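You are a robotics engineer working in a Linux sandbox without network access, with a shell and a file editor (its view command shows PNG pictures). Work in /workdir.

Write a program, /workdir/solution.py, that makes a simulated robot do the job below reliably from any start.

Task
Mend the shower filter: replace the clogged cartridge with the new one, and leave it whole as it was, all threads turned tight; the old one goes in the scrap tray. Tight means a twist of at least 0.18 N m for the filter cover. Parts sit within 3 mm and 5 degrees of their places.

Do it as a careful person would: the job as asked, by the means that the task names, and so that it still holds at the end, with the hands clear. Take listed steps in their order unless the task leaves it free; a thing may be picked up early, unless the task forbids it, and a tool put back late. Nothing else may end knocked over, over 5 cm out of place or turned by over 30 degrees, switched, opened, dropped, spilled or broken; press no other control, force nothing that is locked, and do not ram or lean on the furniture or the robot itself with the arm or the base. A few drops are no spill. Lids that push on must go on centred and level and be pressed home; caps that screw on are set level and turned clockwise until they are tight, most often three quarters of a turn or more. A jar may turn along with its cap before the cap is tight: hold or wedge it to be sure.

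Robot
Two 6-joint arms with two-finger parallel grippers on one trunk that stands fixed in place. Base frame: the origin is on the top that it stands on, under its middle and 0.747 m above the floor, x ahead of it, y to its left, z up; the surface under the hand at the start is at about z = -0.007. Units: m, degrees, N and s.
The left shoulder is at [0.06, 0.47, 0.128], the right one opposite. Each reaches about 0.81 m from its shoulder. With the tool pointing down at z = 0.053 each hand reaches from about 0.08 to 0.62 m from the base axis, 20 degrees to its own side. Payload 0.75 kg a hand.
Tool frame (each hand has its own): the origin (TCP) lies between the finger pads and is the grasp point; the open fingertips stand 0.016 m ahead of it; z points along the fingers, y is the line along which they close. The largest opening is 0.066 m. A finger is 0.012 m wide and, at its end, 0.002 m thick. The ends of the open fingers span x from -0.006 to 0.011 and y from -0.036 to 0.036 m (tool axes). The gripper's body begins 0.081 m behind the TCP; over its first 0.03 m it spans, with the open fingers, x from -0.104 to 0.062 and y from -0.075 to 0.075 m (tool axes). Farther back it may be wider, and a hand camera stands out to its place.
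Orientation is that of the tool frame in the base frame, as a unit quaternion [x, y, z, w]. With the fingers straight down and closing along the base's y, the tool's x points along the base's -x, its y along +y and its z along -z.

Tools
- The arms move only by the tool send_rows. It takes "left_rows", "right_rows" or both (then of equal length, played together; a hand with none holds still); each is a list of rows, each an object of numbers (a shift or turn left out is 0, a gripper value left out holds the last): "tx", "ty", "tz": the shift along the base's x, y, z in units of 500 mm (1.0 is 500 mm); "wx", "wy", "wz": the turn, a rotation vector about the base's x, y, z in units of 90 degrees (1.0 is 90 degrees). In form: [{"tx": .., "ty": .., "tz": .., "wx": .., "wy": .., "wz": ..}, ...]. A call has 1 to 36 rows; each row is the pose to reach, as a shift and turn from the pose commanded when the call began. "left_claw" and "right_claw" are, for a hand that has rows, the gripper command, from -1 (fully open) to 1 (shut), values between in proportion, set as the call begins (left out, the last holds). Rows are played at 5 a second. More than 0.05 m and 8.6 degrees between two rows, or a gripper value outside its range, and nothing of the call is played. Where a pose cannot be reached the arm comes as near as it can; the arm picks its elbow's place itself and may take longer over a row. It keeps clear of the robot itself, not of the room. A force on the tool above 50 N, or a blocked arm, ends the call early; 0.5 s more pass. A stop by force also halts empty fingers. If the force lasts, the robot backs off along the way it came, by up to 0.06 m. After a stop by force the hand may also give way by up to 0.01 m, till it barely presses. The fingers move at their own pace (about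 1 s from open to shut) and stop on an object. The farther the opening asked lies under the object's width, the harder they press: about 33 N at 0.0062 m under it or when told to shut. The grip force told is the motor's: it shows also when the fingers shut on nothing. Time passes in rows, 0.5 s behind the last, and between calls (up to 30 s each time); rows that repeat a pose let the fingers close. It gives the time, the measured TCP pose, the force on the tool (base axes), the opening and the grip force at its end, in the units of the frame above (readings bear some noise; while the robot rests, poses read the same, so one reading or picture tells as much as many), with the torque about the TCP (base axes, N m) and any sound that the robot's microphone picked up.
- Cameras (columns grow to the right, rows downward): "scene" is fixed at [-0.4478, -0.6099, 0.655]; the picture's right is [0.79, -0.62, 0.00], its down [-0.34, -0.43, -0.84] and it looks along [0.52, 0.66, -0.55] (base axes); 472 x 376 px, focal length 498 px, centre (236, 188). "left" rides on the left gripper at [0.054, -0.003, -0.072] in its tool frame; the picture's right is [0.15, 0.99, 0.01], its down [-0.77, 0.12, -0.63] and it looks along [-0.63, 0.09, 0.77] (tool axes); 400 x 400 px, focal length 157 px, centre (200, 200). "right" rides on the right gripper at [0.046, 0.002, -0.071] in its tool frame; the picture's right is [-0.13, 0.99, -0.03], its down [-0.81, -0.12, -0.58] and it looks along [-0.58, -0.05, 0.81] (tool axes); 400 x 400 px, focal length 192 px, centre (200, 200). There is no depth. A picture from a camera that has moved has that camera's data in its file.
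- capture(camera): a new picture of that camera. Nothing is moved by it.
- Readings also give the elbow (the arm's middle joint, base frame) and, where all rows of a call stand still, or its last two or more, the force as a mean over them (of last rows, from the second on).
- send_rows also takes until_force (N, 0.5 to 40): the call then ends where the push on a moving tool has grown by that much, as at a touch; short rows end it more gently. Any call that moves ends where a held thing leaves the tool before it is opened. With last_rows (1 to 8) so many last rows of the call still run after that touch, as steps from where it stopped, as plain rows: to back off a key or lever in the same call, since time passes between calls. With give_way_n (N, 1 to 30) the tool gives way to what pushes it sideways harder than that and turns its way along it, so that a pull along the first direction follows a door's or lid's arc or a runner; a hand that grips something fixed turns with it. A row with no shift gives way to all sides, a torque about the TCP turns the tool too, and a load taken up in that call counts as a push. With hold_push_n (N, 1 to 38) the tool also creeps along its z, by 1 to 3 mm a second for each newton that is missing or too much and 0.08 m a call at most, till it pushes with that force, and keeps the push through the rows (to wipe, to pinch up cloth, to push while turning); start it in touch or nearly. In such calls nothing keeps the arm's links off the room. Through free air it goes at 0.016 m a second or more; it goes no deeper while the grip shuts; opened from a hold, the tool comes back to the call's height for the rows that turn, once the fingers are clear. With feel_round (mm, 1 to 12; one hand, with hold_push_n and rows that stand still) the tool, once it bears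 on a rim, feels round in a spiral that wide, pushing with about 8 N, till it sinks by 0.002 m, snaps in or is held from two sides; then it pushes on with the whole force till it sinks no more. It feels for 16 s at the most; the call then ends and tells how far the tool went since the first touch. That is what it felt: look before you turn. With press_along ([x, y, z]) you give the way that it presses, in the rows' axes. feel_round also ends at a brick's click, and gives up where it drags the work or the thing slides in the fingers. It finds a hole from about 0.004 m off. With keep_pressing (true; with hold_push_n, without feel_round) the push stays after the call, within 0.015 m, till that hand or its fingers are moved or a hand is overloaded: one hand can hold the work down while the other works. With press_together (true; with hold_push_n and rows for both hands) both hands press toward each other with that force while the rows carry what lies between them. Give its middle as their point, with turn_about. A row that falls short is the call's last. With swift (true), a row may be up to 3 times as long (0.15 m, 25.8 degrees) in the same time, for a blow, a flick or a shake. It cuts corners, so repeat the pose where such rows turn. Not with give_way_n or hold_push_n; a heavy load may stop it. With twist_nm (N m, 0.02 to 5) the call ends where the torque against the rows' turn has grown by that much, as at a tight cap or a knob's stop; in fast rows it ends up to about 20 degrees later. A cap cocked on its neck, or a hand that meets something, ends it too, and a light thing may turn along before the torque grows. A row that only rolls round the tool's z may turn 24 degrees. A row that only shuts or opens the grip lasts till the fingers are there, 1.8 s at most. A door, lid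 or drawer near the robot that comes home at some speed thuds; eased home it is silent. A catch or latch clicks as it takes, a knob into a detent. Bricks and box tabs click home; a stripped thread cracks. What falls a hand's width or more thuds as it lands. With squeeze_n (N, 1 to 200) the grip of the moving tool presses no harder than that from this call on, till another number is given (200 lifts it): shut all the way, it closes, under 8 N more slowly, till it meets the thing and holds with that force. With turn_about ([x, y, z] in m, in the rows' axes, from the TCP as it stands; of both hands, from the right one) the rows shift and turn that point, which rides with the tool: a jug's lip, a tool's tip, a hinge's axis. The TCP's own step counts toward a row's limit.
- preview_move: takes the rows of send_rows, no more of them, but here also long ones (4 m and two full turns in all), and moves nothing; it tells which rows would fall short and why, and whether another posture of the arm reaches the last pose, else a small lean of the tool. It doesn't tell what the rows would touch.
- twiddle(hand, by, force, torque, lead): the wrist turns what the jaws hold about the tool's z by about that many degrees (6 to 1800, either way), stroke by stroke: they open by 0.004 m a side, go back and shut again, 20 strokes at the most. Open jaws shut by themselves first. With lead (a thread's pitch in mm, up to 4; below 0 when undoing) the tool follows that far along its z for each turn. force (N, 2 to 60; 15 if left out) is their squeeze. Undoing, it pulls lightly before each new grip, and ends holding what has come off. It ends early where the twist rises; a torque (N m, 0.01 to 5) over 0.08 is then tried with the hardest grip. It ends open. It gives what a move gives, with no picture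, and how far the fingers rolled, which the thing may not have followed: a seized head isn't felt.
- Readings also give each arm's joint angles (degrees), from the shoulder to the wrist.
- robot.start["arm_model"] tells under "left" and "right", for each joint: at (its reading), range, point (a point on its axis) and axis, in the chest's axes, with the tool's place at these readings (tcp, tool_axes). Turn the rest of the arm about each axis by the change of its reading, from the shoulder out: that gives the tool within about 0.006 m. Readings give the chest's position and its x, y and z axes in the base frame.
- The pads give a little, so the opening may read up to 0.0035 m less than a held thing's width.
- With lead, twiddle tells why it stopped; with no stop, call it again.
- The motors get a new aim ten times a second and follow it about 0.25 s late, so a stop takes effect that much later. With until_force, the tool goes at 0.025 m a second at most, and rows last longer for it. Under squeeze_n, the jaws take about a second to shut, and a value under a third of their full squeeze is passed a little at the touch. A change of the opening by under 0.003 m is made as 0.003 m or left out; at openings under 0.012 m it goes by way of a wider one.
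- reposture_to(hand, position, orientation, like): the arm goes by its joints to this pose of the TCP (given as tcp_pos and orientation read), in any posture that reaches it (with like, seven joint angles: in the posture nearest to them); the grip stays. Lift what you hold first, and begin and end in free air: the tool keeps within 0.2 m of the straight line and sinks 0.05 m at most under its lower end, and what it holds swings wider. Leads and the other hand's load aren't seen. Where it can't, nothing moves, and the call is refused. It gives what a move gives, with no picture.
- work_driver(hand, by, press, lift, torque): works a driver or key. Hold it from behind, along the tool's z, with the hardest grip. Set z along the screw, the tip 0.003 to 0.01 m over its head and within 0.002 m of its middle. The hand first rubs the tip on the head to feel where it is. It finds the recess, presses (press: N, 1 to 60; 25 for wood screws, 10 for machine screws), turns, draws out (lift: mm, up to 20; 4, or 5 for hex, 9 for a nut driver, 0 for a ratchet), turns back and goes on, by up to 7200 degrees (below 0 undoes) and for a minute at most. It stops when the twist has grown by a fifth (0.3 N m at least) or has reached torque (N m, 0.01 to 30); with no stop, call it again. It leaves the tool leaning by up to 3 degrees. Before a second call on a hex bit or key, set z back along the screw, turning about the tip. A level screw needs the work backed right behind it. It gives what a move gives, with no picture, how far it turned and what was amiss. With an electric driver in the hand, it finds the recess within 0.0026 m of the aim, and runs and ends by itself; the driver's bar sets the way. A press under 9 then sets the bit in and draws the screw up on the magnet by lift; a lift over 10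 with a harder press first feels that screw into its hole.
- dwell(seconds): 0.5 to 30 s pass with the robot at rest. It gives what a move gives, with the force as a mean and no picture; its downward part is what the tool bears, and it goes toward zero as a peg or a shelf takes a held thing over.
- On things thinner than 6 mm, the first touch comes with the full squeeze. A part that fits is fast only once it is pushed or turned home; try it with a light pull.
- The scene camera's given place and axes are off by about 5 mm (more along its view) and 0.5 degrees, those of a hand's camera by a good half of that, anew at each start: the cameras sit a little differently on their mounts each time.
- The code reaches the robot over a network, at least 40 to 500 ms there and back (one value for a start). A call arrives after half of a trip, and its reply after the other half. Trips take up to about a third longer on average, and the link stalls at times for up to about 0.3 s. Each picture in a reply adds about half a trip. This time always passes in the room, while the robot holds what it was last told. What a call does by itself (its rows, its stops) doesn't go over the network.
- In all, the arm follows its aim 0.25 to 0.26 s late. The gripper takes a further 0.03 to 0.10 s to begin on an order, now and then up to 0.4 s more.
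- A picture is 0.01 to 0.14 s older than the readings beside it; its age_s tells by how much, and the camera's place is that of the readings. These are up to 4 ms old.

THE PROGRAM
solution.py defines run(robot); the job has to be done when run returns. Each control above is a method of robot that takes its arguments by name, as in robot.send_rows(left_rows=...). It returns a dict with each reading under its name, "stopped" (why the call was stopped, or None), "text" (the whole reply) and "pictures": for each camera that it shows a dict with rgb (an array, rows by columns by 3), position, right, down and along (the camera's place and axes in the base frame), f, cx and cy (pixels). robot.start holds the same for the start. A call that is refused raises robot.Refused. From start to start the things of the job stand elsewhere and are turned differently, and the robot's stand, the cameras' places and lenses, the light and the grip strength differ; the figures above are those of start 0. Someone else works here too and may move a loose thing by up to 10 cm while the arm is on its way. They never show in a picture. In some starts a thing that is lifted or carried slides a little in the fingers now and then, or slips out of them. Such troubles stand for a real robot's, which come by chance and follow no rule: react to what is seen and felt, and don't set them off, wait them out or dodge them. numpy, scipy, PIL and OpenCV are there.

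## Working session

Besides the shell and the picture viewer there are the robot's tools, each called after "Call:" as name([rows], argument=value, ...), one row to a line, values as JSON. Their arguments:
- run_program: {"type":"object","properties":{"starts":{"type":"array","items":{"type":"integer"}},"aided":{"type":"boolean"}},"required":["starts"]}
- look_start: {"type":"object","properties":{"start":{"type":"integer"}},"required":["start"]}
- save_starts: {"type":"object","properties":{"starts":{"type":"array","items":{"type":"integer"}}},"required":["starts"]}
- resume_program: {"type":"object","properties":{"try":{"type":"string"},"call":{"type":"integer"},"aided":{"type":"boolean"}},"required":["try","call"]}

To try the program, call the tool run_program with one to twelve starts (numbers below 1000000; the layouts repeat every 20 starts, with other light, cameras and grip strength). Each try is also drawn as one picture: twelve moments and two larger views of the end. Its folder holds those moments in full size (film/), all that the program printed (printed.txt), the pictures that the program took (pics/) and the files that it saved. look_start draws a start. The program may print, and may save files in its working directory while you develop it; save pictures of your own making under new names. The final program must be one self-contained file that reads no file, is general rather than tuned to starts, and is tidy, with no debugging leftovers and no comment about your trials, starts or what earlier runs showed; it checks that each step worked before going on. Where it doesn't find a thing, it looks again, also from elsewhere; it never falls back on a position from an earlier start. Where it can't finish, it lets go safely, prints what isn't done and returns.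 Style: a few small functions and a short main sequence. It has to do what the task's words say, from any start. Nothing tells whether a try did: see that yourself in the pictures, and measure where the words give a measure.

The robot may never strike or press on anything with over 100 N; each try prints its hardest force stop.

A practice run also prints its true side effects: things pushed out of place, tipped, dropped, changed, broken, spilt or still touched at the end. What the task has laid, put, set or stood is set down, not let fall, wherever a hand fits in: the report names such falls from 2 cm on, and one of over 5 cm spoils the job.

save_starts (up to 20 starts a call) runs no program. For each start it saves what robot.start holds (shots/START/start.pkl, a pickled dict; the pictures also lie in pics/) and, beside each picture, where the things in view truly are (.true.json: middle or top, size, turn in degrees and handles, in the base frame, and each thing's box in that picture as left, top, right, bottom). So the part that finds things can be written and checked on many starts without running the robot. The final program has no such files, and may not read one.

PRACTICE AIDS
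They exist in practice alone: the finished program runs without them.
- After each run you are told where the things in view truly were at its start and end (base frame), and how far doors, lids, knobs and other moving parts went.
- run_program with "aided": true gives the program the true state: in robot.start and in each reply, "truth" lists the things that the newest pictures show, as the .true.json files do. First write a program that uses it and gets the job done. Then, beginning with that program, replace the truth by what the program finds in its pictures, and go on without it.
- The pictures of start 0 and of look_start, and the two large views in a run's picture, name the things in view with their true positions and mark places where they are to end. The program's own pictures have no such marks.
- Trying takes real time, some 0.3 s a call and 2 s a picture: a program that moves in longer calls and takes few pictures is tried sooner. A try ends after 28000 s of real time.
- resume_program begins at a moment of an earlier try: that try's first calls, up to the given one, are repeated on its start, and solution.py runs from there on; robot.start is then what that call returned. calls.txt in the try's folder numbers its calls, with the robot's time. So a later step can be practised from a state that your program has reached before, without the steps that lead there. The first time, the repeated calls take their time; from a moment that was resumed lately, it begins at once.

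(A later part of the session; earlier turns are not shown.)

```bash
cd /workdir && cat dev/main.py | sed -n 1,330p
```

```text
"""Replace the shower filter's cartridge: cover off, old one to scrap, new one in, cover tight."""
import itertools
from collections import namedtuple

import cv2
import numpy as np
from scipy import ndimage
from scipy.optimize import least_squares
from scipy.spatial.transform import Rotation

# The arms. A pose is (x, y, z, tilt about x, tilt about y, wrist roll), in m and rad.
SHOULDERS = {"left": np.array([0.06, 0.47, 0.128]), "right": np.array([0.06, -0.47, 0.128])}
UPPER_ARM, FOREARM, HAND, ELBOW_BEND, REACH = 0.30585, 0.3, 0.1997, 0.19595, 0.602
JOINT_RANGE = np.radians([[-170, -100, 16, -170, 8, -170], [170, 68, 172, 170, 124, 170]])
# How far each joint trails its command when it turns back or on, and what a metre of reach adds.
LAGS = np.radians([[-0.15, 0.25, -0.8, -0.18, -0.22, -0.2], [0.15, 0.25, -0.05, 0.18, 0.22, 0.2]])
LAGS_PER_REACH = np.radians([[0, -4.5, 0, 0, 0, 0], [0, -1.1, 0, 0, 0, 0]])
STIFFNESS = np.array([265, 227, 37])
# Spread of the unknowns: six joint zeros, then the shift and turn of the hand's camera.
ERROR_SPREAD = np.r_[np.radians([0.5, 0.7, 0.7, 3, 3, 4]), [0.003] * 3, np.radians([0.2] * 3)]
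DEG = np.pi / 180
UP = np.array([0.0, 0.0, 1.0])

# A part: the circles that show on it (radius, depth under its top), how blue its top may be, and its width.
Part = namedtuple("Part", "name rings blueness width")
CAP_RINGS = ((0.0068, 0.0), (0.0202, 0.003))
NEW = Part("new cartridge", CAP_RINGS, (0.3, 9), 0.04)
OLD = Part("old cartridge", CAP_RINGS, (-9, 0.2), 0.04)
COVER = Part("cover", ((0.0262, 0.003), (0.024, 0.071)), (-0.05, 0.6), 0.055)
FILTER = Part("filter", CAP_RINGS + ((0.0262, -0.003),), (-9, 0.3), 0.055)
# The seat is the top of a seated cartridge. These lie so far under it, roughly:
TABLE_DROP, CARTRIDGE_DROP, COVER_DROP = 0.14, 0.04, 0.047
GRASP_DEPTH, CARRY_RISE, STROKE, TIGHT = 0.03, 0.11, 140 * DEG, 0.42
# Where a hand looks the table over from: distance from the shoulder, bearing inward, roll and lean.
LOOKOUTS = ((0.2, 30, 0, 0), (0.37, 50, -40, 0), (0.38, 70, 45, 0), (0.42, 78, 0, 25), (0.3, 90, 80, 0),
            (0.18, 95, 0, 0), (0.25, 80, 0, 30), (0.25, 50, 0, 30), (0.19, 60, 0, 0))
LOOKOUT_HEIGHT = 0.33


class Failed(Exception):
    """A step did not work."""


def pose_at(xy, z, roll=0.0, tilt=(0.0, 0.0)):
    return np.array([xy[0], xy[1], z, tilt[0], tilt[1], roll])


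def turned(rotvec):
    return Rotation.from_rotvec(rotvec).as_matrix()


def turn_between(first, second):
    return Rotation.from_matrix(second @ first.T).as_rotvec()


def gap(points, other):
    """Level distance."""
    return np.linalg.norm(points[..., :2] - other[:2], axis=-1)


def unit(vectors):
    return vectors / np.linalg.norm(vectors, axis=-1, keepdims=True)


class Arm:
    """One arm, moved in true poses: it makes up for its joints' zeros and their friction."""

    def __init__(self, robot, side):
        self.robot, self.side, self.shoulder = robot, side, SHOULDERS[side]
        self.inward, self.errors = -np.sign(self.shoulder[1]), np.zeros(12)
        self.trims, self.sense = np.zeros((2, 6)), np.zeros(6, int)
        self.read(robot.start)
        self.command = self.reading
        self.goal = self.pose
        self.survey, self.fingers, self.table_colour = [], None, None

    def read(self, reply):
        self.reply = reply
        self.reading = (np.array(reply[self.side + "_tcp_pos"]),
                        Rotation.from_quat(reply[self.side + "_orientation"]).as_matrix())
        self.opening = reply[self.side + "_opening"]
        self.load, self.twist = reply[self.side + "_force"][2], reply[self.side + "_moment"][2]

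    def forward(self, q):
        """The tool's position and axes at these joint angles."""
        angles = np.array([q[1] + ELBOW_BEND, q[1] + q[2]])
        out, up = np.sin(angles) @ [UPPER_ARM, FOREARM], np.cos(angles) @ [UPPER_ARM, FOREARM]
        axes = (Rotation.from_euler("ZY", [q[0], angles[1]]) * Rotation.from_euler("ZYZ", q[3:])).as_matrix()
        return self.shoulder + [out * np.cos(q[0]), out * np.sin(q[0]), up] + HAND * axes[:, 2], axes

    def inverse(self, position, axes):
        """The joint angles for the tool's position and axes."""
        wrist = position - HAND * axes[:, 2] - self.shoulder
        span = np.linalg.norm(wrist)
        bend = np.arccos(np.clip((span**2 - UPPER_ARM**2 - FOREARM**2) / (2 * UPPER_ARM * FOREARM), -1, 1))
        upper = np.arccos(wrist[2] / span) - np.arctan2(FOREARM * np.sin(bend), UPPER_ARM + FOREARM * np.cos(bend))
        waist = np.arctan2(wrist[1], wrist[0])
        hand = Rotation.from_euler("ZY", [waist, upper + bend]).inv() * Rotation.from_matrix(axes)
        return np.r_[waist, upper - ELBOW_BEND, bend + ELBOW_BEND, hand.as_euler("ZYZ")]

    def bearing(self, point):
        return np.arctan2(point[1] - self.shoulder[1], point[0] - self.shoulder[0])

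    def distance(self, point):
        return np.hypot(point[0] - self.shoulder[0], point[1] - self.shoulder[1])

    def polar(self, distance, bearing):
        return self.shoulder[:2] + distance * np.array([np.cos(bearing), np.sin(bearing)])

    def leaning(self, point, z, lean, swing=0.0):
        """A pose with the fingers leant away from the shoulder, then swung clockwise about the vertical."""
        way = self.bearing(point) - swing
        return pose_at(point, z, swing, lean * np.array([np.sin(way), -np.cos(way)]))

    def axes_at(self, pose):
        return turned([*pose[3:5], 0]) @ turned(UP * (self.bearing(pose) - pose[5])) @ np.diag([-1, 1, -1])

    def joints_at(self, pose):
        return self.inverse(pose[:3], self.axes_at(pose)) - self.errors[:6]

    def ceiling(self, pose):
        """The greatest height at which the arm reaches this pose."""
        back = -HAND * self.axes_at(pose)[:, 2]
        return self.shoulder[2] - back[2] + np.sqrt(max(REACH**2 - self.distance(pose[:3] + back) ** 2, 0))

    def lean_at(self, point):
        """The least lean that leaves room to lift something from this point."""
        leans = np.arange(0, 65, 5) * DEG
        return next((lean for lean in leans if self.ceiling(self.leaning(point, 0, lean)) > point[2] + 0.09), leans[-1])

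    def lookout(self, distance, bearing, roll, lean):
        pose = self.leaning(self.polar(distance, self.inward * bearing * DEG), LOOKOUT_HEIGHT, lean * DEG)
        return np.r_[pose[:5], self.inward * roll * DEG]

    @property
    def tool(self):
        """The tool's true position and axes."""
        return self.forward(self.inverse(*self.reading) + self.errors[:6])

    @property
    def pose(self):
        position, axes = self.tool
        tilt = Rotation.align_vectors([axes[:, 2]], [-UP])[0].as_rotvec()
        level = self.axes_at(np.r_[position, tilt[:2], 0]).T @ axes
        return np.r_[position, tilt[:2], np.arctan2(level[1, 0], level[0, 0])]

    def send(self, commands, **options):
        """Play these motor poses as rows; tells why the call was stopped, if it was."""
        rows = [np.r_[(position - self.command[0]) / 0.5, turn_between(self.command[1], axes) / (90 * DEG)]
                for position, axes in commands]
        rows = [dict(zip(("tx", "ty", "tz", "wx", "wy", "wz"), row.tolist())) for row in rows]
        self.read(self.robot.send_rows(**{self.side + "_rows": rows}, **options))
        self.command, stopped = commands[-1], self.reply["stopped"]
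        if stopped or "out of reach" in self.reply["text"]:
            self.anchor()
        return stopped

    def motor_pose(self, q, push, slack):
        """The command that brings the joints to q and bears down there with this force."""
        levers = np.cumsum([HAND * np.sin(q[1] + q[2] + q[4]), FOREARM * np.sin(q[1] + q[2]),
                            UPPER_ARM * np.sin(q[1] + ELBOW_BEND)])[::-1]
        lags = LAGS + LAGS_PER_REACH * (levers[0] - 0.8 * levers[2]) + self.trims
        lead = lags.mean(axis=0) if slack else lags[self.sense, range(6)]
        lead[[1, 2, 4]] += push * levers / STIFFNESS
        return self.forward(np.clip(q + lead, *JOINT_RANGE))

    def path_to(self, goal, step, turn, push, slack):
        """Motor poses along the straight way."""
        start, last = self.pose, self.inverse(*self.reading)
        count = int(max(np.linalg.norm(goal[:3] - start[:3]) / step, np.linalg.norm(goal[3:] - start[3:]) / turn)) + 1
        path = [self.command]
        for pose in np.linspace(start, goal, count + 1)[1:]:
            q = self.joints_at(pose)
            moving = np.abs(q - last) > 0.13 * DEG
            self.sense, last = np.where(moving, q > last, self.sense), np.where(moving, q, last)
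            position, axes = self.motor_pose(q, push, slack)
            from_position, from_axes = path[-1]
            shift, swing = position - from_position, turn_between(from_axes, axes)
            parts = int(max(np.linalg.norm(shift) / 0.048, np.linalg.norm(swing) / (8.3 * DEG))) + 1
            path += [(from_position + shift * k, turned(swing * k) @ from_axes) for k in np.arange(1, parts + 1) / parts]
        return path[1:]

    def probe(self, goal, step=0.025, turn=7 * DEG, push=0, slack=False, **options):
        """Go straight towards a pose; tells why the arm stopped short, if it did."""
        if self.ceiling(goal) < min(goal[2], 0.15):
            raise Failed(f"the {self.side} hand cannot reach that far")
        self.goal = np.r_[goal[:2], min(goal[2], self.ceiling(goal)), goal[3:]]
        path = self.path_to(self.goal, step, turn, push, slack)
        for first in range(0, len(path), 21):
            if stopped := self.send(path[first:first + 21], **options):
                return stopped
        return None

    def move(self, goal, step=0.025, **options):
        """Go straight to a pose, with nothing expected in the way."""
        if self.probe(goal, step, **options):
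            self.goal = self.pose
            raise Failed(f"the {self.side} hand met something or lost what it held")

    def settle(self, goal, step=0.025, tries=6):
        """Go to a pose through free air, learning the joints' lag until the tool is there."""
        for _ in range(tries):
            self.move(goal, step)
            short = self.joints_at(self.goal) - self.inverse(*self.reading)
            self.trims[self.sense, range(6)] += 0.4 * np.clip(short, -0.5 * DEG, 0.5 * DEG)
            miss = self.pose - self.goal
            if np.linalg.norm(miss[:3] * [1, 1, 0.5]) < 0.001 and np.linalg.norm(miss[3:5]) < 0.5 * DEG:
                return

    def anchor(self):
        """Give the motors an absolute aim, from which later rows count."""
        position, axes = self.command = self.motor_pose(self.inverse(*self.reading), 0, True)
        self.read(self.robot.reposture_to(hand=self.side, position=position.tolist(),
                                          orientation=Rotation.from_matrix(axes).as_quat().tolist(),
                                          like=self.reply[self.side + "_joint angles"]))

    def above(self, z):
        """The present goal at another height."""
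        return np.r_[self.goal[:2], z, self.goal[3:]]

    def lower(self, z, force):
        """Edge down to a height, or until something bears this force."""
        push = 0
        while self.pose[2] > z + 0.001:
            before = self.pose[2]
            stopped = self.probe(self.above(before - 0.003), push=push)
            sunk, strained = before - self.pose[2], self.load > 40
            if stopped or sunk < 0.001 and (push >= force or strained):
                return
            push = np.clip(push + (-8 if strained else 4 if sunk < 0.002 else -4 if sunk > 0.005 else 0), 0, force)

    def holds(self, part):
        return abs(self.opening - part.width) < 0.007

    def grip(self, part):
        self.send([self.command], squeeze_n=30, **{self.side + "_claw": 1})
        return self.holds(part)

    def release(self):
        """Take the strain off what the fingers hold, then open them."""
        self.move(self.above(self.pose[2]), slack=True)
        self.send([self.command], **{self.side + "_claw": -1})

    def look(self):
        return View(self, self.robot.capture(camera=self.side)["pictures"][self.side])


class View:
    """A picture from a hand's camera."""

    def __init__(self, arm, picture):
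        position, axes = arm.reading
        self.arm, self.joints = arm, arm.inverse(position, axes)
        self.mount = (axes.T @ (picture["position"] - position),
                      axes.T @ np.column_stack([picture["right"], picture["down"], picture["along"]]))
        self.rgb = np.asarray(picture["rgb"], np.uint8)
        self.logs = np.log(self.rgb.astype(np.float32) + 8)
        self.focal, self.centre = picture["f"], np.array([picture["cx"], picture["cy"]]) - 0.5

    def camera(self, errors=None):
        """The camera's true position and axes."""
        errors = self.arm.errors if errors is None else errors
        position, axes = self.arm.forward(self.joints + errors[:6])
        return position + axes @ (self.mount[0] + errors[6:9]), axes @ turned(errors[9:]) @ self.mount[1]

    def pixels(self, points):
        position, axes = self.camera()
        local = (points - position) @ axes
        return self.centre + self.focal * local[..., :2] / np.maximum(local[..., 2:], 1e-3)

    def colours(self, grid):
        """Log colours, less the table's, where a grid of points shows; NaN off the picture and on the fingers."""
        image = np.where(self.arm.fingers[..., None], np.nan, self.logs - self.arm.table_colour)
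        patch = cv2.remap(image, self.pixels(grid).astype(np.float32), None, cv2.INTER_LINEAR, borderValue=[np.nan] * 3)
        return cv2.GaussianBlur(patch, (5, 5), 1.1)

    def landmarks(self):
        """Rays (camera axes) and descriptors of the picture's distinct points."""
        grey = cv2.resize(cv2.cvtColor(self.rgb, cv2.COLOR_RGB2GRAY), None, fx=2, fy=2, interpolation=cv2.INTER_CUBIC)
        sift = cv2.SIFT_create(1500, contrastThreshold=0.02, sigma=1.8, enable_precise_upscale=True)
        points, looks = sift.detectAndCompute(grey, None)
        flat = (np.array([point.pt for point in points]) / 2 - 0.25 - self.centre) / self.focal
        return unit(np.c_[flat, np.ones(len(flat))]), unit(np.sqrt(looks))


def matched_rays(first, second):
    """The rays of the landmarks that two pictures share, without those on the fingers."""
    (rays, looks), (other_rays, other_looks) = first, second
    gaps = np.sqrt(np.maximum(2 - 2 * looks @ other_looks.T, 0))
    best, ranked = gaps.argmin(1), np.partition(gaps, 1, axis=1)
    good = (ranked[:, 0] < 0.75 * ranked[:, 1]) & (gaps.argmin(0)[best] == np.arange(len(best)))
    good &= np.linalg.norm(rays - other_rays[best], axis=1) > 0.01
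    return rays[good], other_rays[best[good]]


def calibrate(arm, views):
    """Find the joint zeros and camera mount under which the rays to the same landmarks meet."""
    marks = [view.landmarks() for view in views]
    pairs = [(i, j, *matched_rays(marks[i], marks[j])) for i, j in itertools.combinations(range(len(views)), 2)]

    def misses(errors):
        cameras, found = [view.camera(errors) for view in views], []
        for i, j, rays, other_rays in pairs:
            line, other = cameras[i][0] - cameras[j][0], other_rays @ cameras[j][1].T
            normal, other_normal = np.cross(line, rays @ cameras[i][1].T), np.cross(line, other)
            found.append((normal * other).sum(1) / np.sqrt((normal**2 + other_normal**2).sum(1)))
        return views[0].focal * np.concatenate(found)

    for tolerance in (4, 2, 1, 0.5, 0.5, 0.4, 0.4):
        weights = 1 / (1 + (misses(arm.errors) / tolerance) ** 2) / max(tolerance, 0.6)
        arm.errors = least_squares(lambda errors: np.r_[weights * misses(errors), errors / ERROR_SPREAD],
                                   arm.errors, x_scale=ERROR_SPREAD, max_nfev=3).x


def level_grid(centre, half, pitch):
    steps = np.arange(-round(half / pitch), round(half / pitch) + 1) * pitch
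    return centre + np.stack(np.meshgrid(steps, steps, 0, indexing="ij"), axis=-1)[:, :, 0]


def peak(grid, score):
    return grid[np.unravel_index(score.argmax(), score.shape)], score.max()


def correlate(image, kernel):
    return cv2.filter2D(image, -1, kernel, borderType=cv2.BORDER_CONSTANT)


def consensus(maps, quorum=1):
    """The mean over the views that see a cell, weakened where fewer than the quorum do."""
    return np.nansum(maps, axis=0) / np.maximum(np.isfinite(maps).sum(axis=0), quorum)
```

```bash
cd /workdir && cat dev/main.py | sed -n 330,700p
```

```text
    return np.nansum(maps, axis=0) / np.maximum(np.isfinite(maps).sum(axis=0), quorum)


def ring_score(views, grid, radius, pitch):
    """How well colour edges follow a level circle round each point of the grid (up to 1)."""
    edges = []
    for view in views:
        along_x, along_y = np.gradient(view.colours(grid), axis=(0, 1))
        slopes = (along_x + 1j * along_y) ** 2
        edges.append(slopes.sum(axis=2) * (np.abs(slopes).sum(axis=2) + (0.008 + 7 * pitch) ** 2) ** -1)
    edge = consensus(edges, len(views) / 2)
    offsets = level_grid(0, 1.2 * radius + 3 * pitch, pitch) @ [1, 1j, 0]
    ring = np.exp(-((np.abs(offsets) - radius) / (0.7 * pitch + 0.05 * radius)) ** 2)
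    kernel = ring / ring.sum() * np.exp(2j * np.angle(offsets))
    return correlate(edge.real, kernel.real) + correlate(edge.imag, kernel.imag)


def locate(views, part, guess, half=0.04, spread=0.02):
    """The middle of a standing part's top within these bounds of a guess, or None."""
    pitch, found = max(0.0005, half / 160), []
    for rise in np.linspace(-spread, spread, 2 * round(spread / (4 * pitch - 0.001)) + 1):
        grid = level_grid(guess + UP * rise, half, pitch)
        score = np.mean([ring_score(views, grid - UP * depth, radius, pitch) for radius, depth in part.rings], axis=0)
        blueness = ndimage.gaussian_filter(consensus([view.colours(grid) @ [-1, 0, 1] for view in views]), 0.009 / pitch)
        off_mast = np.linalg.norm(grid[..., :2], axis=-1) > 0.07
        found.append(peak(grid, score * off_mast * (part.blueness[0] < blueness) * (blueness < part.blueness[1])))
    top, score = max(found, key=lambda match: match[1])
    return top if score > 0.35 else None


def table_maps(views, grid):
    """The shares of the views in which each point of the grid looks like bare table, and red."""
    colours = np.array([view.colours(grid) for view in views])
    red, green, blue = np.moveaxis(colours, -1, 0)
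    bare = (np.ptp(colours, axis=-1) < 0.14) & (-0.6 < green) & (green < 0.3)
    return [consensus(np.where(np.isnan(red), np.nan, kind)) for kind in (bare, red - green > np.maximum(green - blue, 0.3))]


def fit_box(grid, evidence, length, width):
    """The middle, long direction and mean evidence of the level box that covers the most evidence."""
    cells, fits = level_grid(0, 0.7 * length, np.linalg.norm(grid[1, 0] - grid[0, 0])), []
    for yaw in np.arange(0, 180, 5) * DEG:
        axes = turned(UP * yaw)
        inside = np.all(2 * np.abs(cells @ axes[:, :2]) <= [length, width], axis=-1)
        fits.append((*peak(grid, correlate(evidence, inside / inside.sum())), axes[:, 0]))
    return max(fits, key=lambda fit: fit[1])


def locate_tray(views, seat, guess, half, held=None):
    """The middle of the red tray near a guess, or None; what a part held at that point hides is left out."""
    grid = level_grid(np.r_[guess[:2], seat[2] - TABLE_DROP + 0.015], half, 0.003)
    bare, red = table_maps(views, grid)
    evidence = (red - bare) * (gap(grid, seat) > 0.09)
    if held is not None:
        sight = np.linspace(views[0].camera()[0], grid, 30)
        evidence *= ~np.any((gap(sight, held) < 0.028) & (sight[..., 2] > held[2] - 0.09), axis=0)
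    middle, score, _ = fit_box(grid, evidence, 0.166, 0.136)
    return middle if score > 0.2 else None


def room_around(views, centre, points):
    """How far the bare table stretches round each of these points near a place on it."""
    grid = level_grid(centre, 0.4, 0.004)
    room = ndimage.distance_transform_edt(ndimage.median_filter(table_maps(views, grid)[0], 5) > 0.6) * 0.004
    return ndimage.map_coordinates(room, np.moveaxis((points - grid[0, 0])[..., :2] / 0.004, -1, 0), order=1)


def clearest_roll(arm, views, foot):
    """The roll that keeps the hand farthest from other things when it works over a place on the table."""
    rolls = np.arange(-135, 136, 15) * DEG
    outline = np.array([[-0.11, 0, 0], [-0.07, 0, 0], [0, 0.06, 0], [0, -0.06, 0], [0.06, 0, 0]])
    points = np.array([foot + outline @ arm.axes_at(pose_at(foot, 0, roll)).T for roll in rolls])
    return rolls[np.argmax(np.minimum(room_around(views, foot, points), 0.03).sum(axis=1) - 0.004 * np.abs(rolls))]


def parking_place(arm, seat):
    """The place on the table, in easy reach, with the most room round it and on the way from the filter."""
    foot = seat - UP * TABLE_DROP
    places = level_grid(foot, 0.22, 0.01)
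    room = room_around(arm.survey, foot, np.array([places, 0.7 * places + 0.3 * foot]))
    reach = np.linalg.norm((places - arm.shoulder)[..., :2], axis=-1)
    handy = (0.23 < reach) & (reach < 0.4) & (places[..., 0] > 0) & (np.linalg.norm(places - foot, axis=-1) > 0.14)
    place, room = peak(places, np.minimum(room[0], room[1] + 0.04) * handy)
    if room < 0.04:
        raise Failed("there is no room to put the cover down")
    return place


def tour(arm, shift=0.0):
    """Pictures of the whole table, from the lookouts or so far beyond them."""
    views = []
    for distance, *angles in LOOKOUTS:
        arm.settle(arm.lookout(distance + shift, *angles), step=0.03, tries=1)
        views.append(arm.look())
    return views


def inspect(arm, point):
    """Close pictures of a point from several sides."""
    views, lean = [], arm.lean_at(point)
    for back, roll in ((0.07, 0), (0, -110), (0, 0), (0, 110)):
        xy = arm.polar(max(arm.distance(point) - 0.085 * np.sin(lean) - back, 0.16), arm.bearing(point))
        arm.settle(np.r_[arm.leaning(xy, point[2] + 0.085 * np.cos(lean), lean)[:5], roll * DEG], tries=1)
        views.append(arm.look())
    return views


def withdraw(arm):
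    """Rise straight out of the work and draw back to the arm's own side."""
    arm.move(arm.above(max(arm.pose[2], 0.24)), step=0.015)
    for lookout in (LOOKOUTS[-1], LOOKOUTS[0]):
        arm.move(arm.lookout(*lookout), step=0.035)


def get_ready(arm):
    """Look the table over, and learn the fingers' outline, the table's colour and the arm's errors from it."""
    arm.survey = tour(arm)
    withdraw(arm)
    logs = np.array([view.logs for view in arm.survey])
    brightest = logs.mean(axis=-1).max(axis=0)
    arm.fingers = ndimage.binary_dilation(ndimage.binary_opening(brightest < np.percentile(brightest, [8, 60]).mean()),
                                          iterations=4)
    arm.table_colour = np.median(logs[:, :logs.shape[1] // 3], axis=(0, 1, 2))
    calibrate(arm, arm.survey)


def search(arm, name, finder, views=None):
    """What the finder makes out in these pictures or, failing that, in new ones from changing places."""
    for pictures in itertools.chain([views] if views else [], (tour(arm, shift) for shift in (0.0, 0.04))):
        if (found := finder(pictures)) is not None:
            return found
    raise Failed(f"the {name} is not to be seen")


def search_part(arm, part, height, views=None):
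    return search(arm, part.name, lambda seen: locate(seen, part, np.array([0.2, -0.1, height]), 0.32), views)


def measure(arm, part, guess):
    """The exact top of a part in the filter, with the arm calibrated for working there."""
    views = inspect(arm, guess)
    calibrate(arm, arm.survey + views)
    return locate(views, part, guess)


def pull_free(arm):
    """Pull the held cartridge from the socket, ever harder, steering and rocking it so that it cannot wedge."""
    start, steer, effort = arm.pose, np.zeros(6), 0
    for rock in [0, 0.0015, 0, -0.0015] * 9:
        aim = np.r_[arm.polar(arm.distance(start) - rock, arm.bearing(start)), arm.pose[2] + 0.003, start[3:]]
        stopped = arm.probe(aim + steer, push=-effort)
        if arm.pose[2] > start[2] + 0.022:
            arm.goal = start
            return
        steer = 0.7 * (steer + aim - arm.pose) * [1, 1, 0, 1, 1, 0]
        if stopped or arm.load < -42:
            effort /= 2
        elif arm.pose[2] < aim[2] - 0.001:
            effort = min(effort + 4, 56)
    raise Failed("the cartridge does not come out")


def lift(arm, part, seat):
    """Raise the held part until it can pass over the filter."""
    if part is not COVER and gap(arm.pose, seat) < 0.04:
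        pull_free(arm)
    arm.move(arm.above(seat[2] + CARRY_RISE), step=0.006)
    check_hold(arm, part)


def check_hold(arm, part):
    if not arm.holds(part):
        raise Failed(f"the {part.name} slipped out of the fingers")


def take(arm, part, guess, seat):
    """Grip a part that stands near the guess, if a last look shows it still there; tells whether that worked."""
    views = inspect(arm, guess)
    if (top := locate(views, part, guess)) is None:
        return False
    lean = arm.lean_at(top)
    roll = 0 if lean else clearest_roll(arm, views, np.r_[top[:2], seat[2] - TABLE_DROP])
    arm.move(arm.leaning(top, top[2] + 0.07, lean, roll))
    arm.settle(arm.above(top[2] + 0.025))
    again = locate([arm.look()], part, top, spread=0)
    if again is None or np.linalg.norm(again - top) > 0.006:
        return False
    arm.settle(arm.above(top[2] - GRASP_DEPTH * np.cos(lean)), step=0.01, tries=3)
    return arm.grip(part)


def pick(arm, part, guess, seat):
    """Take a part and lift it, searching anew whenever it is not where it was."""
    for _ in range(4):
        if take(arm, part, guess, seat):
            return lift(arm, part, seat)
        let_go(arm)
        guess = search_part(arm, part, guess[2])
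    raise Failed(f"the {part.name} could not be gripped")


def put(arm, part, pose, force=4):
    """Bring the held part over its place and lower it by touch, since it may have slid in the fingers."""
    arm.settle(np.r_[pose[:2], arm.goal[2], pose[3:]])
    check_hold(arm, part)
    arm.settle(arm.above(pose[2] + 0.055), step=0.01, tries=2)
    arm.lower(pose[2] - 0.025, force)
    check_hold(arm, part)


def let_go(arm):
    """Set down whatever the hand still holds, open it and withdraw."""
    if 0.02 < arm.opening < 0.063:
        arm.lower(0.02, 4)
    arm.release()
    withdraw(arm)


def regrip(arm, roll):
    arm.release()
    arm.move(np.r_[arm.above(arm.pose[2])[:5], roll], slack=True)
    if not arm.grip(COVER):
        raise Failed("the cover is no longer between the fingers")


def unscrew(arm, seat):
    """Turn the gripped cover back, stroke by stroke, until a light pull lifts it."""
    for _ in range(8):
        for roll in (0, -STROKE):
            arm.move(pose_at(seat, arm.pose[2] + 0.0012, min(roll, arm.pose[5])), push=-2)
        height = arm.pose[2]
        arm.move(arm.above(height + 0.006), step=0.003)
        if arm.pose[2] > height + 0.002:
            arm.move(arm.above(height + 0.016), step=0.003)
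        if arm.pose[2] > height + 0.008:
            return
        regrip(arm, STROKE)
    raise Failed("the cover does not come off")


def screw_on(arm, seat):
    """Turn the gripped cover on, in small steps once it resists, until it is tight; tells how far it went."""
    total, resists = 0, False
    for _ in range(120):
        if arm.pose[5] > STROKE - 2 * DEG:
            regrip(arm, -STROKE)
        height, roll = arm.pose[[2, 5]]
        if resists:
            stopped = arm.probe(pose_at(seat, height, roll + 4 * DEG), slack=True)
        else:
            stopped = arm.probe(pose_at(seat, height - 0.0006, min(roll + 71 * DEG, STROKE)),
                                turn=4 * DEG, push=2, twist_nm=0.2)
        total += arm.pose[5] - roll
        if resists and arm.twist > TIGHT:
            arm.move(arm.pose, slack=True)
            return total
        resists = stopped or arm.twist > 0.12
    raise Failed("the cover does not come tight")


def find_seat(arm):
    rough = search_part(arm, FILTER, TABLE_DROP, arm.survey)
    if (seat := measure(arm, FILTER, rough)) is None:
        arm.survey = tour(arm, 0.04)
        raise Failed("the filter cannot be made out")
    return seat


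def remove_cover(arm, seat):
    """Unscrew the cover and stand it on the table; tells where its top is."""
    place = parking_place(arm, seat)
    top = np.r_[place[:2], seat[2] - COVER_DROP]
    arm.move(pose_at(seat, seat[2] + 0.08, STROKE))
    arm.settle(arm.above(seat[2] + 0.03))
    arm.settle(arm.above(seat[2] - 0.02), step=0.01, tries=2)
    if arm.grip(COVER):
        unscrew(arm, seat)
        lift(arm, COVER, seat)
        put(arm, COVER, pose_at(top, top[2] - GRASP_DEPTH, clearest_roll(arm, arm.survey, place)))
    elif not arm.holds(OLD):
        raise Failed("the fingers missed the cover")
    arm.release()
    return top


def scrap_old(arm, seat):
    """Pull the clogged cartridge and stand it in the tray, following the tray if that is moved."""
    tray = search(arm, "tray", lambda views: locate_tray(views, seat, seat + [0, 0.25, 0], 0.35), arm.survey)
    top = measure(arm, OLD, seat)
    pick(arm, OLD, seat if top is None else top, seat)
    lean = np.linalg.norm(arm.goal[3:5])
    for _ in range(3):
        arm.move(arm.leaning(tray, seat[2] + CARRY_RISE, lean, arm.inward * lean))
        for height in (seat[2], seat[2] + CARRY_RISE):
            arm.move(arm.above(height))
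            if (seen := locate_tray([arm.look()], seat, tray, 0.2, arm.pose)) is not None:
                break
        else:
            break
        if gap(seen, tray) < 0.028:
            put(arm, OLD, arm.above(seat[2] - CARTRIDGE_DROP - GRASP_DEPTH))
            return arm.release()
        tray = seen
    raise Failed("the tray is not to be seen")


def seat_new(arm, seat):
    """Push the new cartridge into the socket until it stands as low as the old one did."""
    pick(arm, NEW, search_part(arm, NEW, seat[2] - CARTRIDGE_DROP, arm.survey), seat)
    put(arm, NEW, pose_at(seat, seat[2] - GRASP_DEPTH, 90 * DEG), force=32)
    arm.release()
    for _ in range(3):
        arm.move(arm.above(seat[2] + 0.08), step=0.01)
        if (top := locate(inspect(arm, seat), NEW, seat + UP * 0.012)) is None:
            raise Failed("the new cartridge is not in the socket")
        if top[2] < seat[2] + 0.0015:
            return
        press_home(arm, top, seat)
    raise Failed("the new cartridge does not go home")


def press_home(arm, top, seat):
    """Press on the cartridge's cap with shut fingers."""
    arm.settle(pose_at(top, top[2] + 0.03))
    arm.grip(NEW)
    arm.lower(seat[2] + 0.005, 36)
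    arm.move(arm.above(top[2] + 0.03), step=0.01)
    arm.release()


def refit_cover(arm, seat, cover):
    """Set the cover on the neck and screw it tight; one that sits high or binds early is put back for a new try."""
    pick(arm, COVER, cover, seat)
    put(arm, COVER, pose_at(seat, seat[2] - 0.015, -STROKE))
    if arm.pose[2] < seat[2] + 0.03:
        if screw_on(arm, seat) > 360 * DEG:
            return arm.release()
        unscrew(arm, seat)
    lift(arm, COVER, seat)
    put(arm, COVER, pose_at(cover, cover[2] - GRASP_DEPTH))
    raise Failed("the cover does not catch its thread")


def attempt(step, arm, *known):
    """Do a step, up to three times if it goes wrong, and leave the hand open and clear."""
    for tries_left in (2, 1, 0):
        try:
            return step(arm, *known)
        except (Failed, arm.robot.Refused) as trouble:
            if not tries_left:
                raise
            print(f"Trying again: {trouble}.")
        finally:
            let_go(arm)


def run(robot):
    left, right = Arm(robot, "left"), Arm(robot, "right")
    todo = ["cover off", "old cartridge into the tray", "new cartridge in", "cover on and tight"]
    try:
        for arm in (left, right):
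            arm.move(arm.above(max(arm.pose[2], LOOKOUT_HEIGHT)))
            arm.anchor()
            arm.move(arm.lookout(*LOOKOUTS[0]))
        get_ready(left)
        get_ready(right)
        seat = attempt(find_seat, right)
        cover = attempt(remove_cover, right, seat)
        todo.pop(0)
        attempt(scrap_old, left, seat)
        todo.pop(0)
```

```bash
cd /workdir && for f in dev/build.py dev/ed.py dev/drop.py dev/state.py dev/hook.py dev/t.sh dev/off.py tmp/st.py; do echo "=== $f"; cat $f; done; ls runs | tail -30
```

```text
=== dev/build.py
"""solution.py = main.py + notes + logging hook"""
import sys
s=open('/workdir/dev/main.py').read()
def before(line,note):
    global s
    assert s.count(line)==1,(line,s.count(line))
    i=s.index(line); j=s.rfind('\n',0,i)+1; s=s[:j]+s[j:i]+note+'\n'+s[j:]
before("return top if score >","note('locate', part.name, len(views), half, top * 1000, '%.2f' % score)")
before("return middle if score >","note('tray', len(views), middle * 1000, '%.2f' % score)")
before("if room < ","note('park', place * 1000, '%.3f' % room)")
before("return total","note('turned %.0f' % (total / DEG))")
s+=open('/workdir/dev/hook.py').read()
for extra in sys.argv[1:]: s+=open(extra).read()
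open('/workdir/solution.py','w').write(s)
=== dev/ed.py
"""small edit helpers for dev/main.py"""
P='/workdir/dev/main.py'
def sub(a,b,n=1):
    s=open(P).read(); assert s.count(a)==n or (n==0 and a in s),(a,s.count(a)); open(P,'w').write(s.replace(a,b))
def between(a,b,new):
    s=open(P).read(); i=s.index(a); j=s.index(b,i+1) if b else len(s); open(P,'w').write(s[:i]+new+s[j:])
=== dev/drop.py


# ---------------- development: let a part fall on purpose, chosen by the start's hand pose ----------------
_lift, _lifts = lift, [0]
def lift(arm, part, seat):
    key = int(abs(arm.robot.start["pictures"]["scene"]["position"][0]) * 1e5)
    _lifts[0] += 1
    if _lifts[0] != DROPS[key % len(DROPS)]:
        return _lift(arm, part, seat)
    _lift(arm, part, seat)
    rng = np.random.default_rng(key)
    xy = arm.polar(max(arm.distance(arm.pose) - rng.uniform(0.08, 0.14), 0.27), arm.bearing(arm.pose))
    arm.move(np.r_[xy, arm.goal[2:]])
    arm.move(np.r_[xy, rng.uniform(0.14, 0.2), arm.goal[3:5] + rng.choice([-1, 1], 2) * 0.17, arm.goal[5]])
    print("DROP", part.name)
    arm.release(); arm.grip(part); arm.move(arm.above(0.25))
    check_hold(arm, part)
DROPS = [2, 3, 4]
=== dev/state.py
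"""prints code that restores calibration for resumed runs: state.py run..."""
import sys,pickle,numpy as np
rows=[]
for run,call in zip(sys.argv[1::2],sys.argv[2::2]):
    L=pickle.load(open('/workdir/runs/%s/log.pkl'%run,'rb')); er={}
    for e in L:
        if e[0]=='send' and e[1]<=int(call): er[e[2]]=e[7].round(6).tolist(); goal=e[8].round(5).tolist(); clock=e[4]['clock']
    rows.append((clock,er,goal))
print('''
_STATES = %r
def restore(robot, side):
    clock, errors, goal = min(_STATES, key=lambda s: abs(s[0] - robot.start["clock"]))
    arm = Arm(robot, side); arm.errors = np.array(errors[side]); arm.anchor(); arm.goal = np.array(goal)
    return arm
'''%rows)
=== dev/hook.py


# ---------------- development logging (not part of the final program) ----------------
import pickle as _pickle, sys as _sys, traceback as _tb
np.set_printoptions(linewidth=200, suppress=True, precision=1)
_LOG = []
_SHORT = {"filter cover": "cov", "clogged cartridge": "old", "new cartridge": "new", "scrap tray": "tray"}
_LAST = {}
_N = [0]
_TRACE = open("trace.txt", "w")
_print = print
def print(*a, **k):
    _print("#", *a, file=_TRACE)
    if not k.get("quiet"): _print(*a)
def note(*a):
    print(*a, quiet=True)
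def _truth(r):
    out = ""
    for t in r.get("truth") or []:
        if t["name"] in _SHORT:
            s = "%s(%d,%d,%d y%d t%d)" % (_SHORT[t["name"]], *[round(1000 * c) for c in t["centre"]], t["yaw"], t["tilt"])
            if _LAST.get(t["name"]) != s: out += " " + s
            _LAST[t["name"]] = s
    return out
def _who():
    f, names = _sys._getframe(2), []
    while f is not None and f.f_code.co_name != "run":
        names.append(f.f_code.co_name); f = f.f_back
    return "/".join(n for n in names[::-1] if n[0] not in "_<" and n != "move")[-38:]
_send, _look, _anchor = Arm.send, Arm.look, Arm.anchor
def _anchor2(self):
    p, text = self.pose, self.reply["text"]; _anchor(self); _N[0] += 1
    _print("%d %s anchor moved" % (_N[0], self.side[0]), (self.pose - p)[:3] * 1000, "".join(" !" + l for l in text.split("\n") if not l.startswith(("left_", "right_", "left joints", "right joints", "chest", "clock", "stopped", "stops so"))), file=_TRACE)
Arm.anchor = _anchor2
def _send2(self, commands, **o):
    s = _send(self, commands, **o); r = self.reply; _N[0] += 1
    k = np.array([1000] * 3 + [1 / DEG] * 3); f = lambda v: ",".join("%.1f" % x for x in v)
    _print("%d %.0fs %s %s at(%s r%.0f) err(%s) F(%s) Mz%.2f op%.1f%s%s%s" % (_N[0], r["clock"], self.side[0], _who(), f((self.pose * k)[:3]), self.pose[5] / DEG, f((self.pose - self.goal) * k), ",".join("%.0f" % x for x in r[self.side + "_force"]),
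           self.twist, self.opening * 1000, _truth(r), " STOP " + s if s else "", "".join(" !" + l for l in r["text"].split("\n") if not l.startswith(("left_", "right_", "left joints", "right joints", "chest", "clock", "stopped", "stops so")))), file=_TRACE)
    _LOG.append(("send", _N[0], self.side, _who(), r, commands, o, self.errors.copy(), self.goal.copy()))
    return s
def _look2(self):
    r = self.robot.capture(camera=self.side); _N[0] += 1
    _print("%d %s %s look%s" % (_N[0], self.side[0], _who(), _truth(r)), file=_TRACE)
    _LOG.append(("look", _N[0], self.side, _who(), r["pictures"][self.side], self.reply, self.errors.copy(), dict(_LAST), r.get("truth")))
    return View(self, r["pictures"][self.side])
Arm.send, Arm.look = _send2, _look2
_run = run
def run(robot):
    try:
        note(_truth(robot.start))
        _LOG.append(("start", 0, None, None, robot.start))
        _run(robot)
    except Exception:
        print(_tb.format_exc())
    finally:
        _TRACE.close()
        _pickle.dump(_LOG, open("log.pkl", "wb"))
=== dev/t.sh
#!/bin/bash
# t.sh run pattern before after
n=$(grep -n "$2" runs/$1/trace.txt | head -1 | cut -d: -f1); sed -n "$((n>$3?n-$3:1)),$((n+$4))p" runs/$1/trace.txt | grep -v ' look$' | sed 's/ err(/ e(/; s/^\([0-9]*\) [0-9]*s /\1 /' | cut -c1-${5:-175}
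=== dev/off.py
"""offline access to logged pictures"""
import sys,pickle,types,numpy as np,cv2,glob
sys.path.insert(0,'/workdir/dev')
from viz import tile
np.set_printoptions(linewidth=200,suppress=True,precision=1)
NAMES={'filter cover':'cov','new cartridge':'new','clogged cartridge':'old','scrap tray':'tray','leaflet':'leaf'}
def load(run,M):
    L=pickle.load(open('/workdir/runs/'+run+'/log.pkl','rb')); out=[]; tr={}
    arms={s:M.Arm(types.SimpleNamespace(start=L[0][4]),s) for s in ('left','right')}
    for e in L:
        for t in (e[8] if e[0]=='look' else e[4].get('truth')) or []:
            if t['name'] in NAMES: tr[NAMES[t['name']]]=t
        if e[0]=='look':
            a=arms[e[2]]; a.read(e[5]); a.errors=e[6]
            v=M.View(a,e[4]); v.n,v.side,v.who,v.truth,v.op,v.reply=e[1],e[2],e[3],dict(tr),a.opening,e[5]; out.append(v)
    return out
def show(v,k=1,txt=''):
    im=cv2.resize(np.ascontiguousarray(v.rgb[...,::-1]),None,fx=k,fy=k,interpolation=cv2.INTER_CUBIC if k>1 else cv2.INTER_AREA)
    cv2.putText(im,'%d %s'%(v.n,txt),(3,14),0,0.45,(0,255,255)); return im
def save(ims,cols): cv2.imwrite('/workdir/tmp/s.png',tile(ims,cols))
=== tmp/st.py

_STATES = [(300.1, {'left': [0.0, 0.009117, -0.004898, 0.030945, -0.035686, -0.018369, 0.00177, -0.000311, 0.003387, 0.006916, 0.000923, -8.9e-05], 'right': [-0.0, 0.005813, 0.000315, -0.01856, 0.012066, 0.040063, -0.003796, -0.002274, 0.004108, -0.004903, 0.000509, 0.00013]}, [0.125, -0.1165, 0.09748, -0.34694, -0.03845, 0.0]), (226.6, {'left': [0.0, 0.004485, 0.007348, -0.076503, -0.002078, 0.000892, -0.000465, 0.001023, 0.000798, 0.005046, 0.002622, -7.2e-05], 'right': [-0.0, -9.5e-05, -0.003028, -0.020997, 0.000571, -0.048309, 0.003903, 0.001401, -0.001077, -0.000363, -0.00058, -0.000205]}, [0.1575, -0.219, 0.10245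, -0.77765, -0.11004, 0.0]), (271.6, {'left': [-0.0, -0.004288, 0.003654, 0.036323, 0.040086, -0.05208, 0.000602, 0.00238, -0.000113, 0.000836, -0.000715, -0.000222], 'right': [-0.0, -0.008792, 0.006684, -0.028475, 0.023038, -0.023236, -0.002147, -0.002076, 0.000783, -0.000676, -0.002675, 0.000131]}, [0.158, -0.037, 0.09833, -0.0, 0.0, 1.5708]), (293.9, {'left': [-0.0, -0.001759, -0.015066, 0.059649, -0.008921, -0.009525, -0.001605, -0.000671, 0.002788, -0.000208, -0.000853, -1.7e-05], 'right': [0.0, -0.002612, -0.005472, 0.042518, -6.8e-05, 0.00389, -0.001853, -0.002803, -0.00022, -0.001951, 0.002012, 0.000174]}, [0.1885, -0.0175, 0.096, -0.0, -0.0, -1.0472])]
def restore(robot, side):
    clock, errors, goal = min(_STATES, key=lambda s: abs(s[0] - robot.start["clock"]))
    arm = Arm(robot, side); arm.errors = np.array(errors[side]); arm.anchor(); arm.goal = np.array(goal)
    return arm

def _run(robot):
    arm = restore(robot, "left"); probe = arm.probe; out = []
    def p2(goal, *a, **k):
        s = probe(goal, *a, **k); t = [t for t in arm.reply["truth"] if t["name"] == "clogged cartridge"]
        out.append("%d:%.0f/%.1f/%.0fN/t%s%s" % (-k.get("push", 0), (arm.pose[2] - s0[2]) * 1000, (arm.distance(arm.pose) - arm.distance(s0)) * 1000, -arm.load, t and t[0]["tilt"], "STOP" if s else "")); return s
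    arm.probe = p2; s0 = arm.pose
    try: lift(arm, OLD, s0[:3] + UP * 0.025)
    finally: print(" ".join(out))
011_start9
012_start0
012_start11
012_start12
012_start3
012_start4
012_start5
012_start6
012_start7
012_start8
012_start9
013_start13
013_start16
013_start17
013_start18
014_start0
014_start14
014_start15
014_start16
014_start19
014_start3
014_start4
014_start5
014_start8
015_start19
016_start16
017_start15
018_start19
019_start16
020_start15
```

```bash
cd /workdir && sed -n 700,720p dev/main.py; tail -12 dev/main.py; for r in 015_start19 016_start16 017_start15 018_start19 019_start16 020_start15; do echo $r; cat runs/$r/printed.txt | cut -c1-1200; done
```

```text
        todo.pop(0)
        attempt(seat_new, right, seat)
        todo.pop(0)
        attempt(refit_cover, right, seat, cover)
        print("Done: the new cartridge is in, the cover is tight and the old cartridge is in the tray.")
    except (Failed, robot.Refused) as trouble:
        print(f"Not done: {', '.join(todo)} ({trouble}).")
        get_ready(right)
        seat = attempt(find_seat, right)
        cover = attempt(remove_cover, right, seat)
        todo.pop(0)
        attempt(scrap_old, left, seat)
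        todo.pop(0)
        attempt(seat_new, right, seat)
        todo.pop(0)
        attempt(refit_cover, right, seat, cover)
        print("Done: the new cartridge is in, the cover is tight and the old cartridge is in the tray.")
    except (Failed, robot.Refused) as trouble:
        print(f"Not done: {', '.join(todo)} ({trouble}).")
015_start19
0:0/-1.3/16N/t1 4:0/-1.3/5N/t1 8:0/-1.5/10N/t1 12:1/-1.5/28N/t1 16:2/-1.3/21N/t1 20:4/-1.1/24N/t1 20:5/-0.9/19N/t1 24:8/-1.1/30N/t1 24:11/-0.1/29N/t0 24:11/0.0/19N/t0 28:11/0.1/8N/t0STOP 14:11/-0.2/7N/t0STOP 7:12/-2.3/13N/t2 11:12/-3.1/12N/t3 15:12/-3.1/9N/t3 19:12/-2.9/6N/t2 23:17/-1.1/27N/t1 23:40/5.4/10N/t3 0:132/-0.9/10N/t1
016_start16
0:-0/-0.7/8N/t1 4:-0/-0.9/5N/t1 8:0/-0.4/9N/t0 12:0/-0.3/20N/t0 16:11/2.4/21N/t2 16:13/2.4/21N/t2 16:14/0.9/-1N/t1STOP 8:15/-5.0/13N/t5 12:16/-4.0/15N/t5 16:26/4.6/11N/t3 0:115/-0.3/6N/t0
017_start15
0:0/-0.1/18N/t0 4:0/-0.0/9N/t0 8:1/-0.4/10N/t0 12:1/-0.8/18N/t0 16:3/-1.0/25N/t0 16:8/-0.8/29N/t0 16:8/-0.7/12N/t0 20:8/-0.8/29N/t0 24:10/-0.9/29N/t0 24:11/-0.8/25N/t0 28:10/-0.8/3N/t0STOP 14:10/-1.0/5N/t1STOP 7:10/-1.0/17N/t1 11:11/-1.1/17N/t1 15:11/-1.1/16N/t1 19:11/-1.2/28N/t1 23:18/-1.8/28N/t1 23:18/-1.7/24N/t1 27:19/-1.7/22N/t1 31:18/-1.7/4N/t1STOP 15:18/-1.8/26N/t1 19:19/-1.8/24N/t1 23:18/-1.7/5N/t1STOP 11:18/-2.0/10N/t2 15:19/-2.1/21N/t2 19:19/-2.0/18N/t2 23:19/-2.1/30N/t2 27:38/-4.2/8N/t3 0:132/-0.3/8N/t1
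018_start19
0:0/-1.3/17N/t1 4:0/-1.3/14N/t1 8:0/-1.3/15N/t1 12:1/0.8/15N/t1 16:1/0.9/22N/t1 20:1/1.5/6N/t2 24:1/1.6/13N/t2 28:7/3.6/33N/t5 28:8/4.0/31N/t6 32:9/4.0/27N/t6 36:8/4.1/8N/t6STOP 18:8/4.0/6N/t6STOP 9:9/0.8/12N/t2 13:9/0.5/8N/t2 17:9/0.5/14N/t2 21:9/0.4/18N/t2 25:9/0.5/26N/t2 29:9/1.2/29N/t2 33:10/2.2/33N/t3 37:37/17.9/3N/t11STOP 0:132/-1.5/9N/t16
019_start16
0:-0/-0.7/8N/t1 4:-0/-0.9/5N/t1 8:1/0.6/15N/t0 12:9/3.5/14N/t3 12:14/3.0/19N/t3 12:14/2.7/0N/t3STOP 6:15/-0.7/6N/t0 10:27/1.8/9N/t1 0:116/-0.5/7N/t1
020_start15
0:0/-0.1/18N/t0 4:0/-0.1/18N/t0 8:0/-0.1/18N/t0 12:0/-0.2/22N/t0 16:0/0.1/20N/t0 20:1/0.4/11N/t0 24:1/0.4/16N/t0 28:1/0.4/23N/t0 32:2/0.6/29N/t0 36:2/0.7/24N/t0 40:1/0.8/1N/t0STOP 20:2/0.7/17N/t0 24:2/0.7/19N/t0 28:2/0.8/14N/t0 32:2/0.8/24N/t0 36:2/0.7/29N/t0 40:2/0.8/31N/t0 44:1/0.9/-2N/t0STOP 22:2/0.7/14N/t0 26:2/0.6/26N/t0 30:3/0.5/31N/t0 34:3/0.6/25N/t0 38:3/0.6/28N/t0 42:7/0.8/36N/t0 42:8/0.7/31N/t0 46:8/0.7/-3N/t0 50:8/0.7/4N/t0 54:8/0.6/15N/t0 56:8/0.6/15N/t0 56:8/0.6/8N/t0 56:8/0.6/7N/t0 56:8/0.4/22N/t0 56:8/0.4/23N/t0 56:8/0.4/6N/t0 56:8/0.2/25N/t0 56:8/0.9/12N/t1
Traceback (most recent call last):
  File "solution.py", line 763, in run
    _run(robot)
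    ~~~~^^^^^^^
  File "solution.py", line 782, in _run
    try: lift(arm, OLD, s0[:3] + UP * 0.025)
         ~~~~^^^^^^^^^^^^^^^^^^^^^^^^^^^^^^^
  File "solution.py", line 498, in lift
    pull_free(arm)
    ~~~~~~~~~^^^^^
  File "solution.py", line 492, in pull_free
    raise Failed("the cartridge does not come out")
<run_path>.Failed: the cartridge does not come out
```

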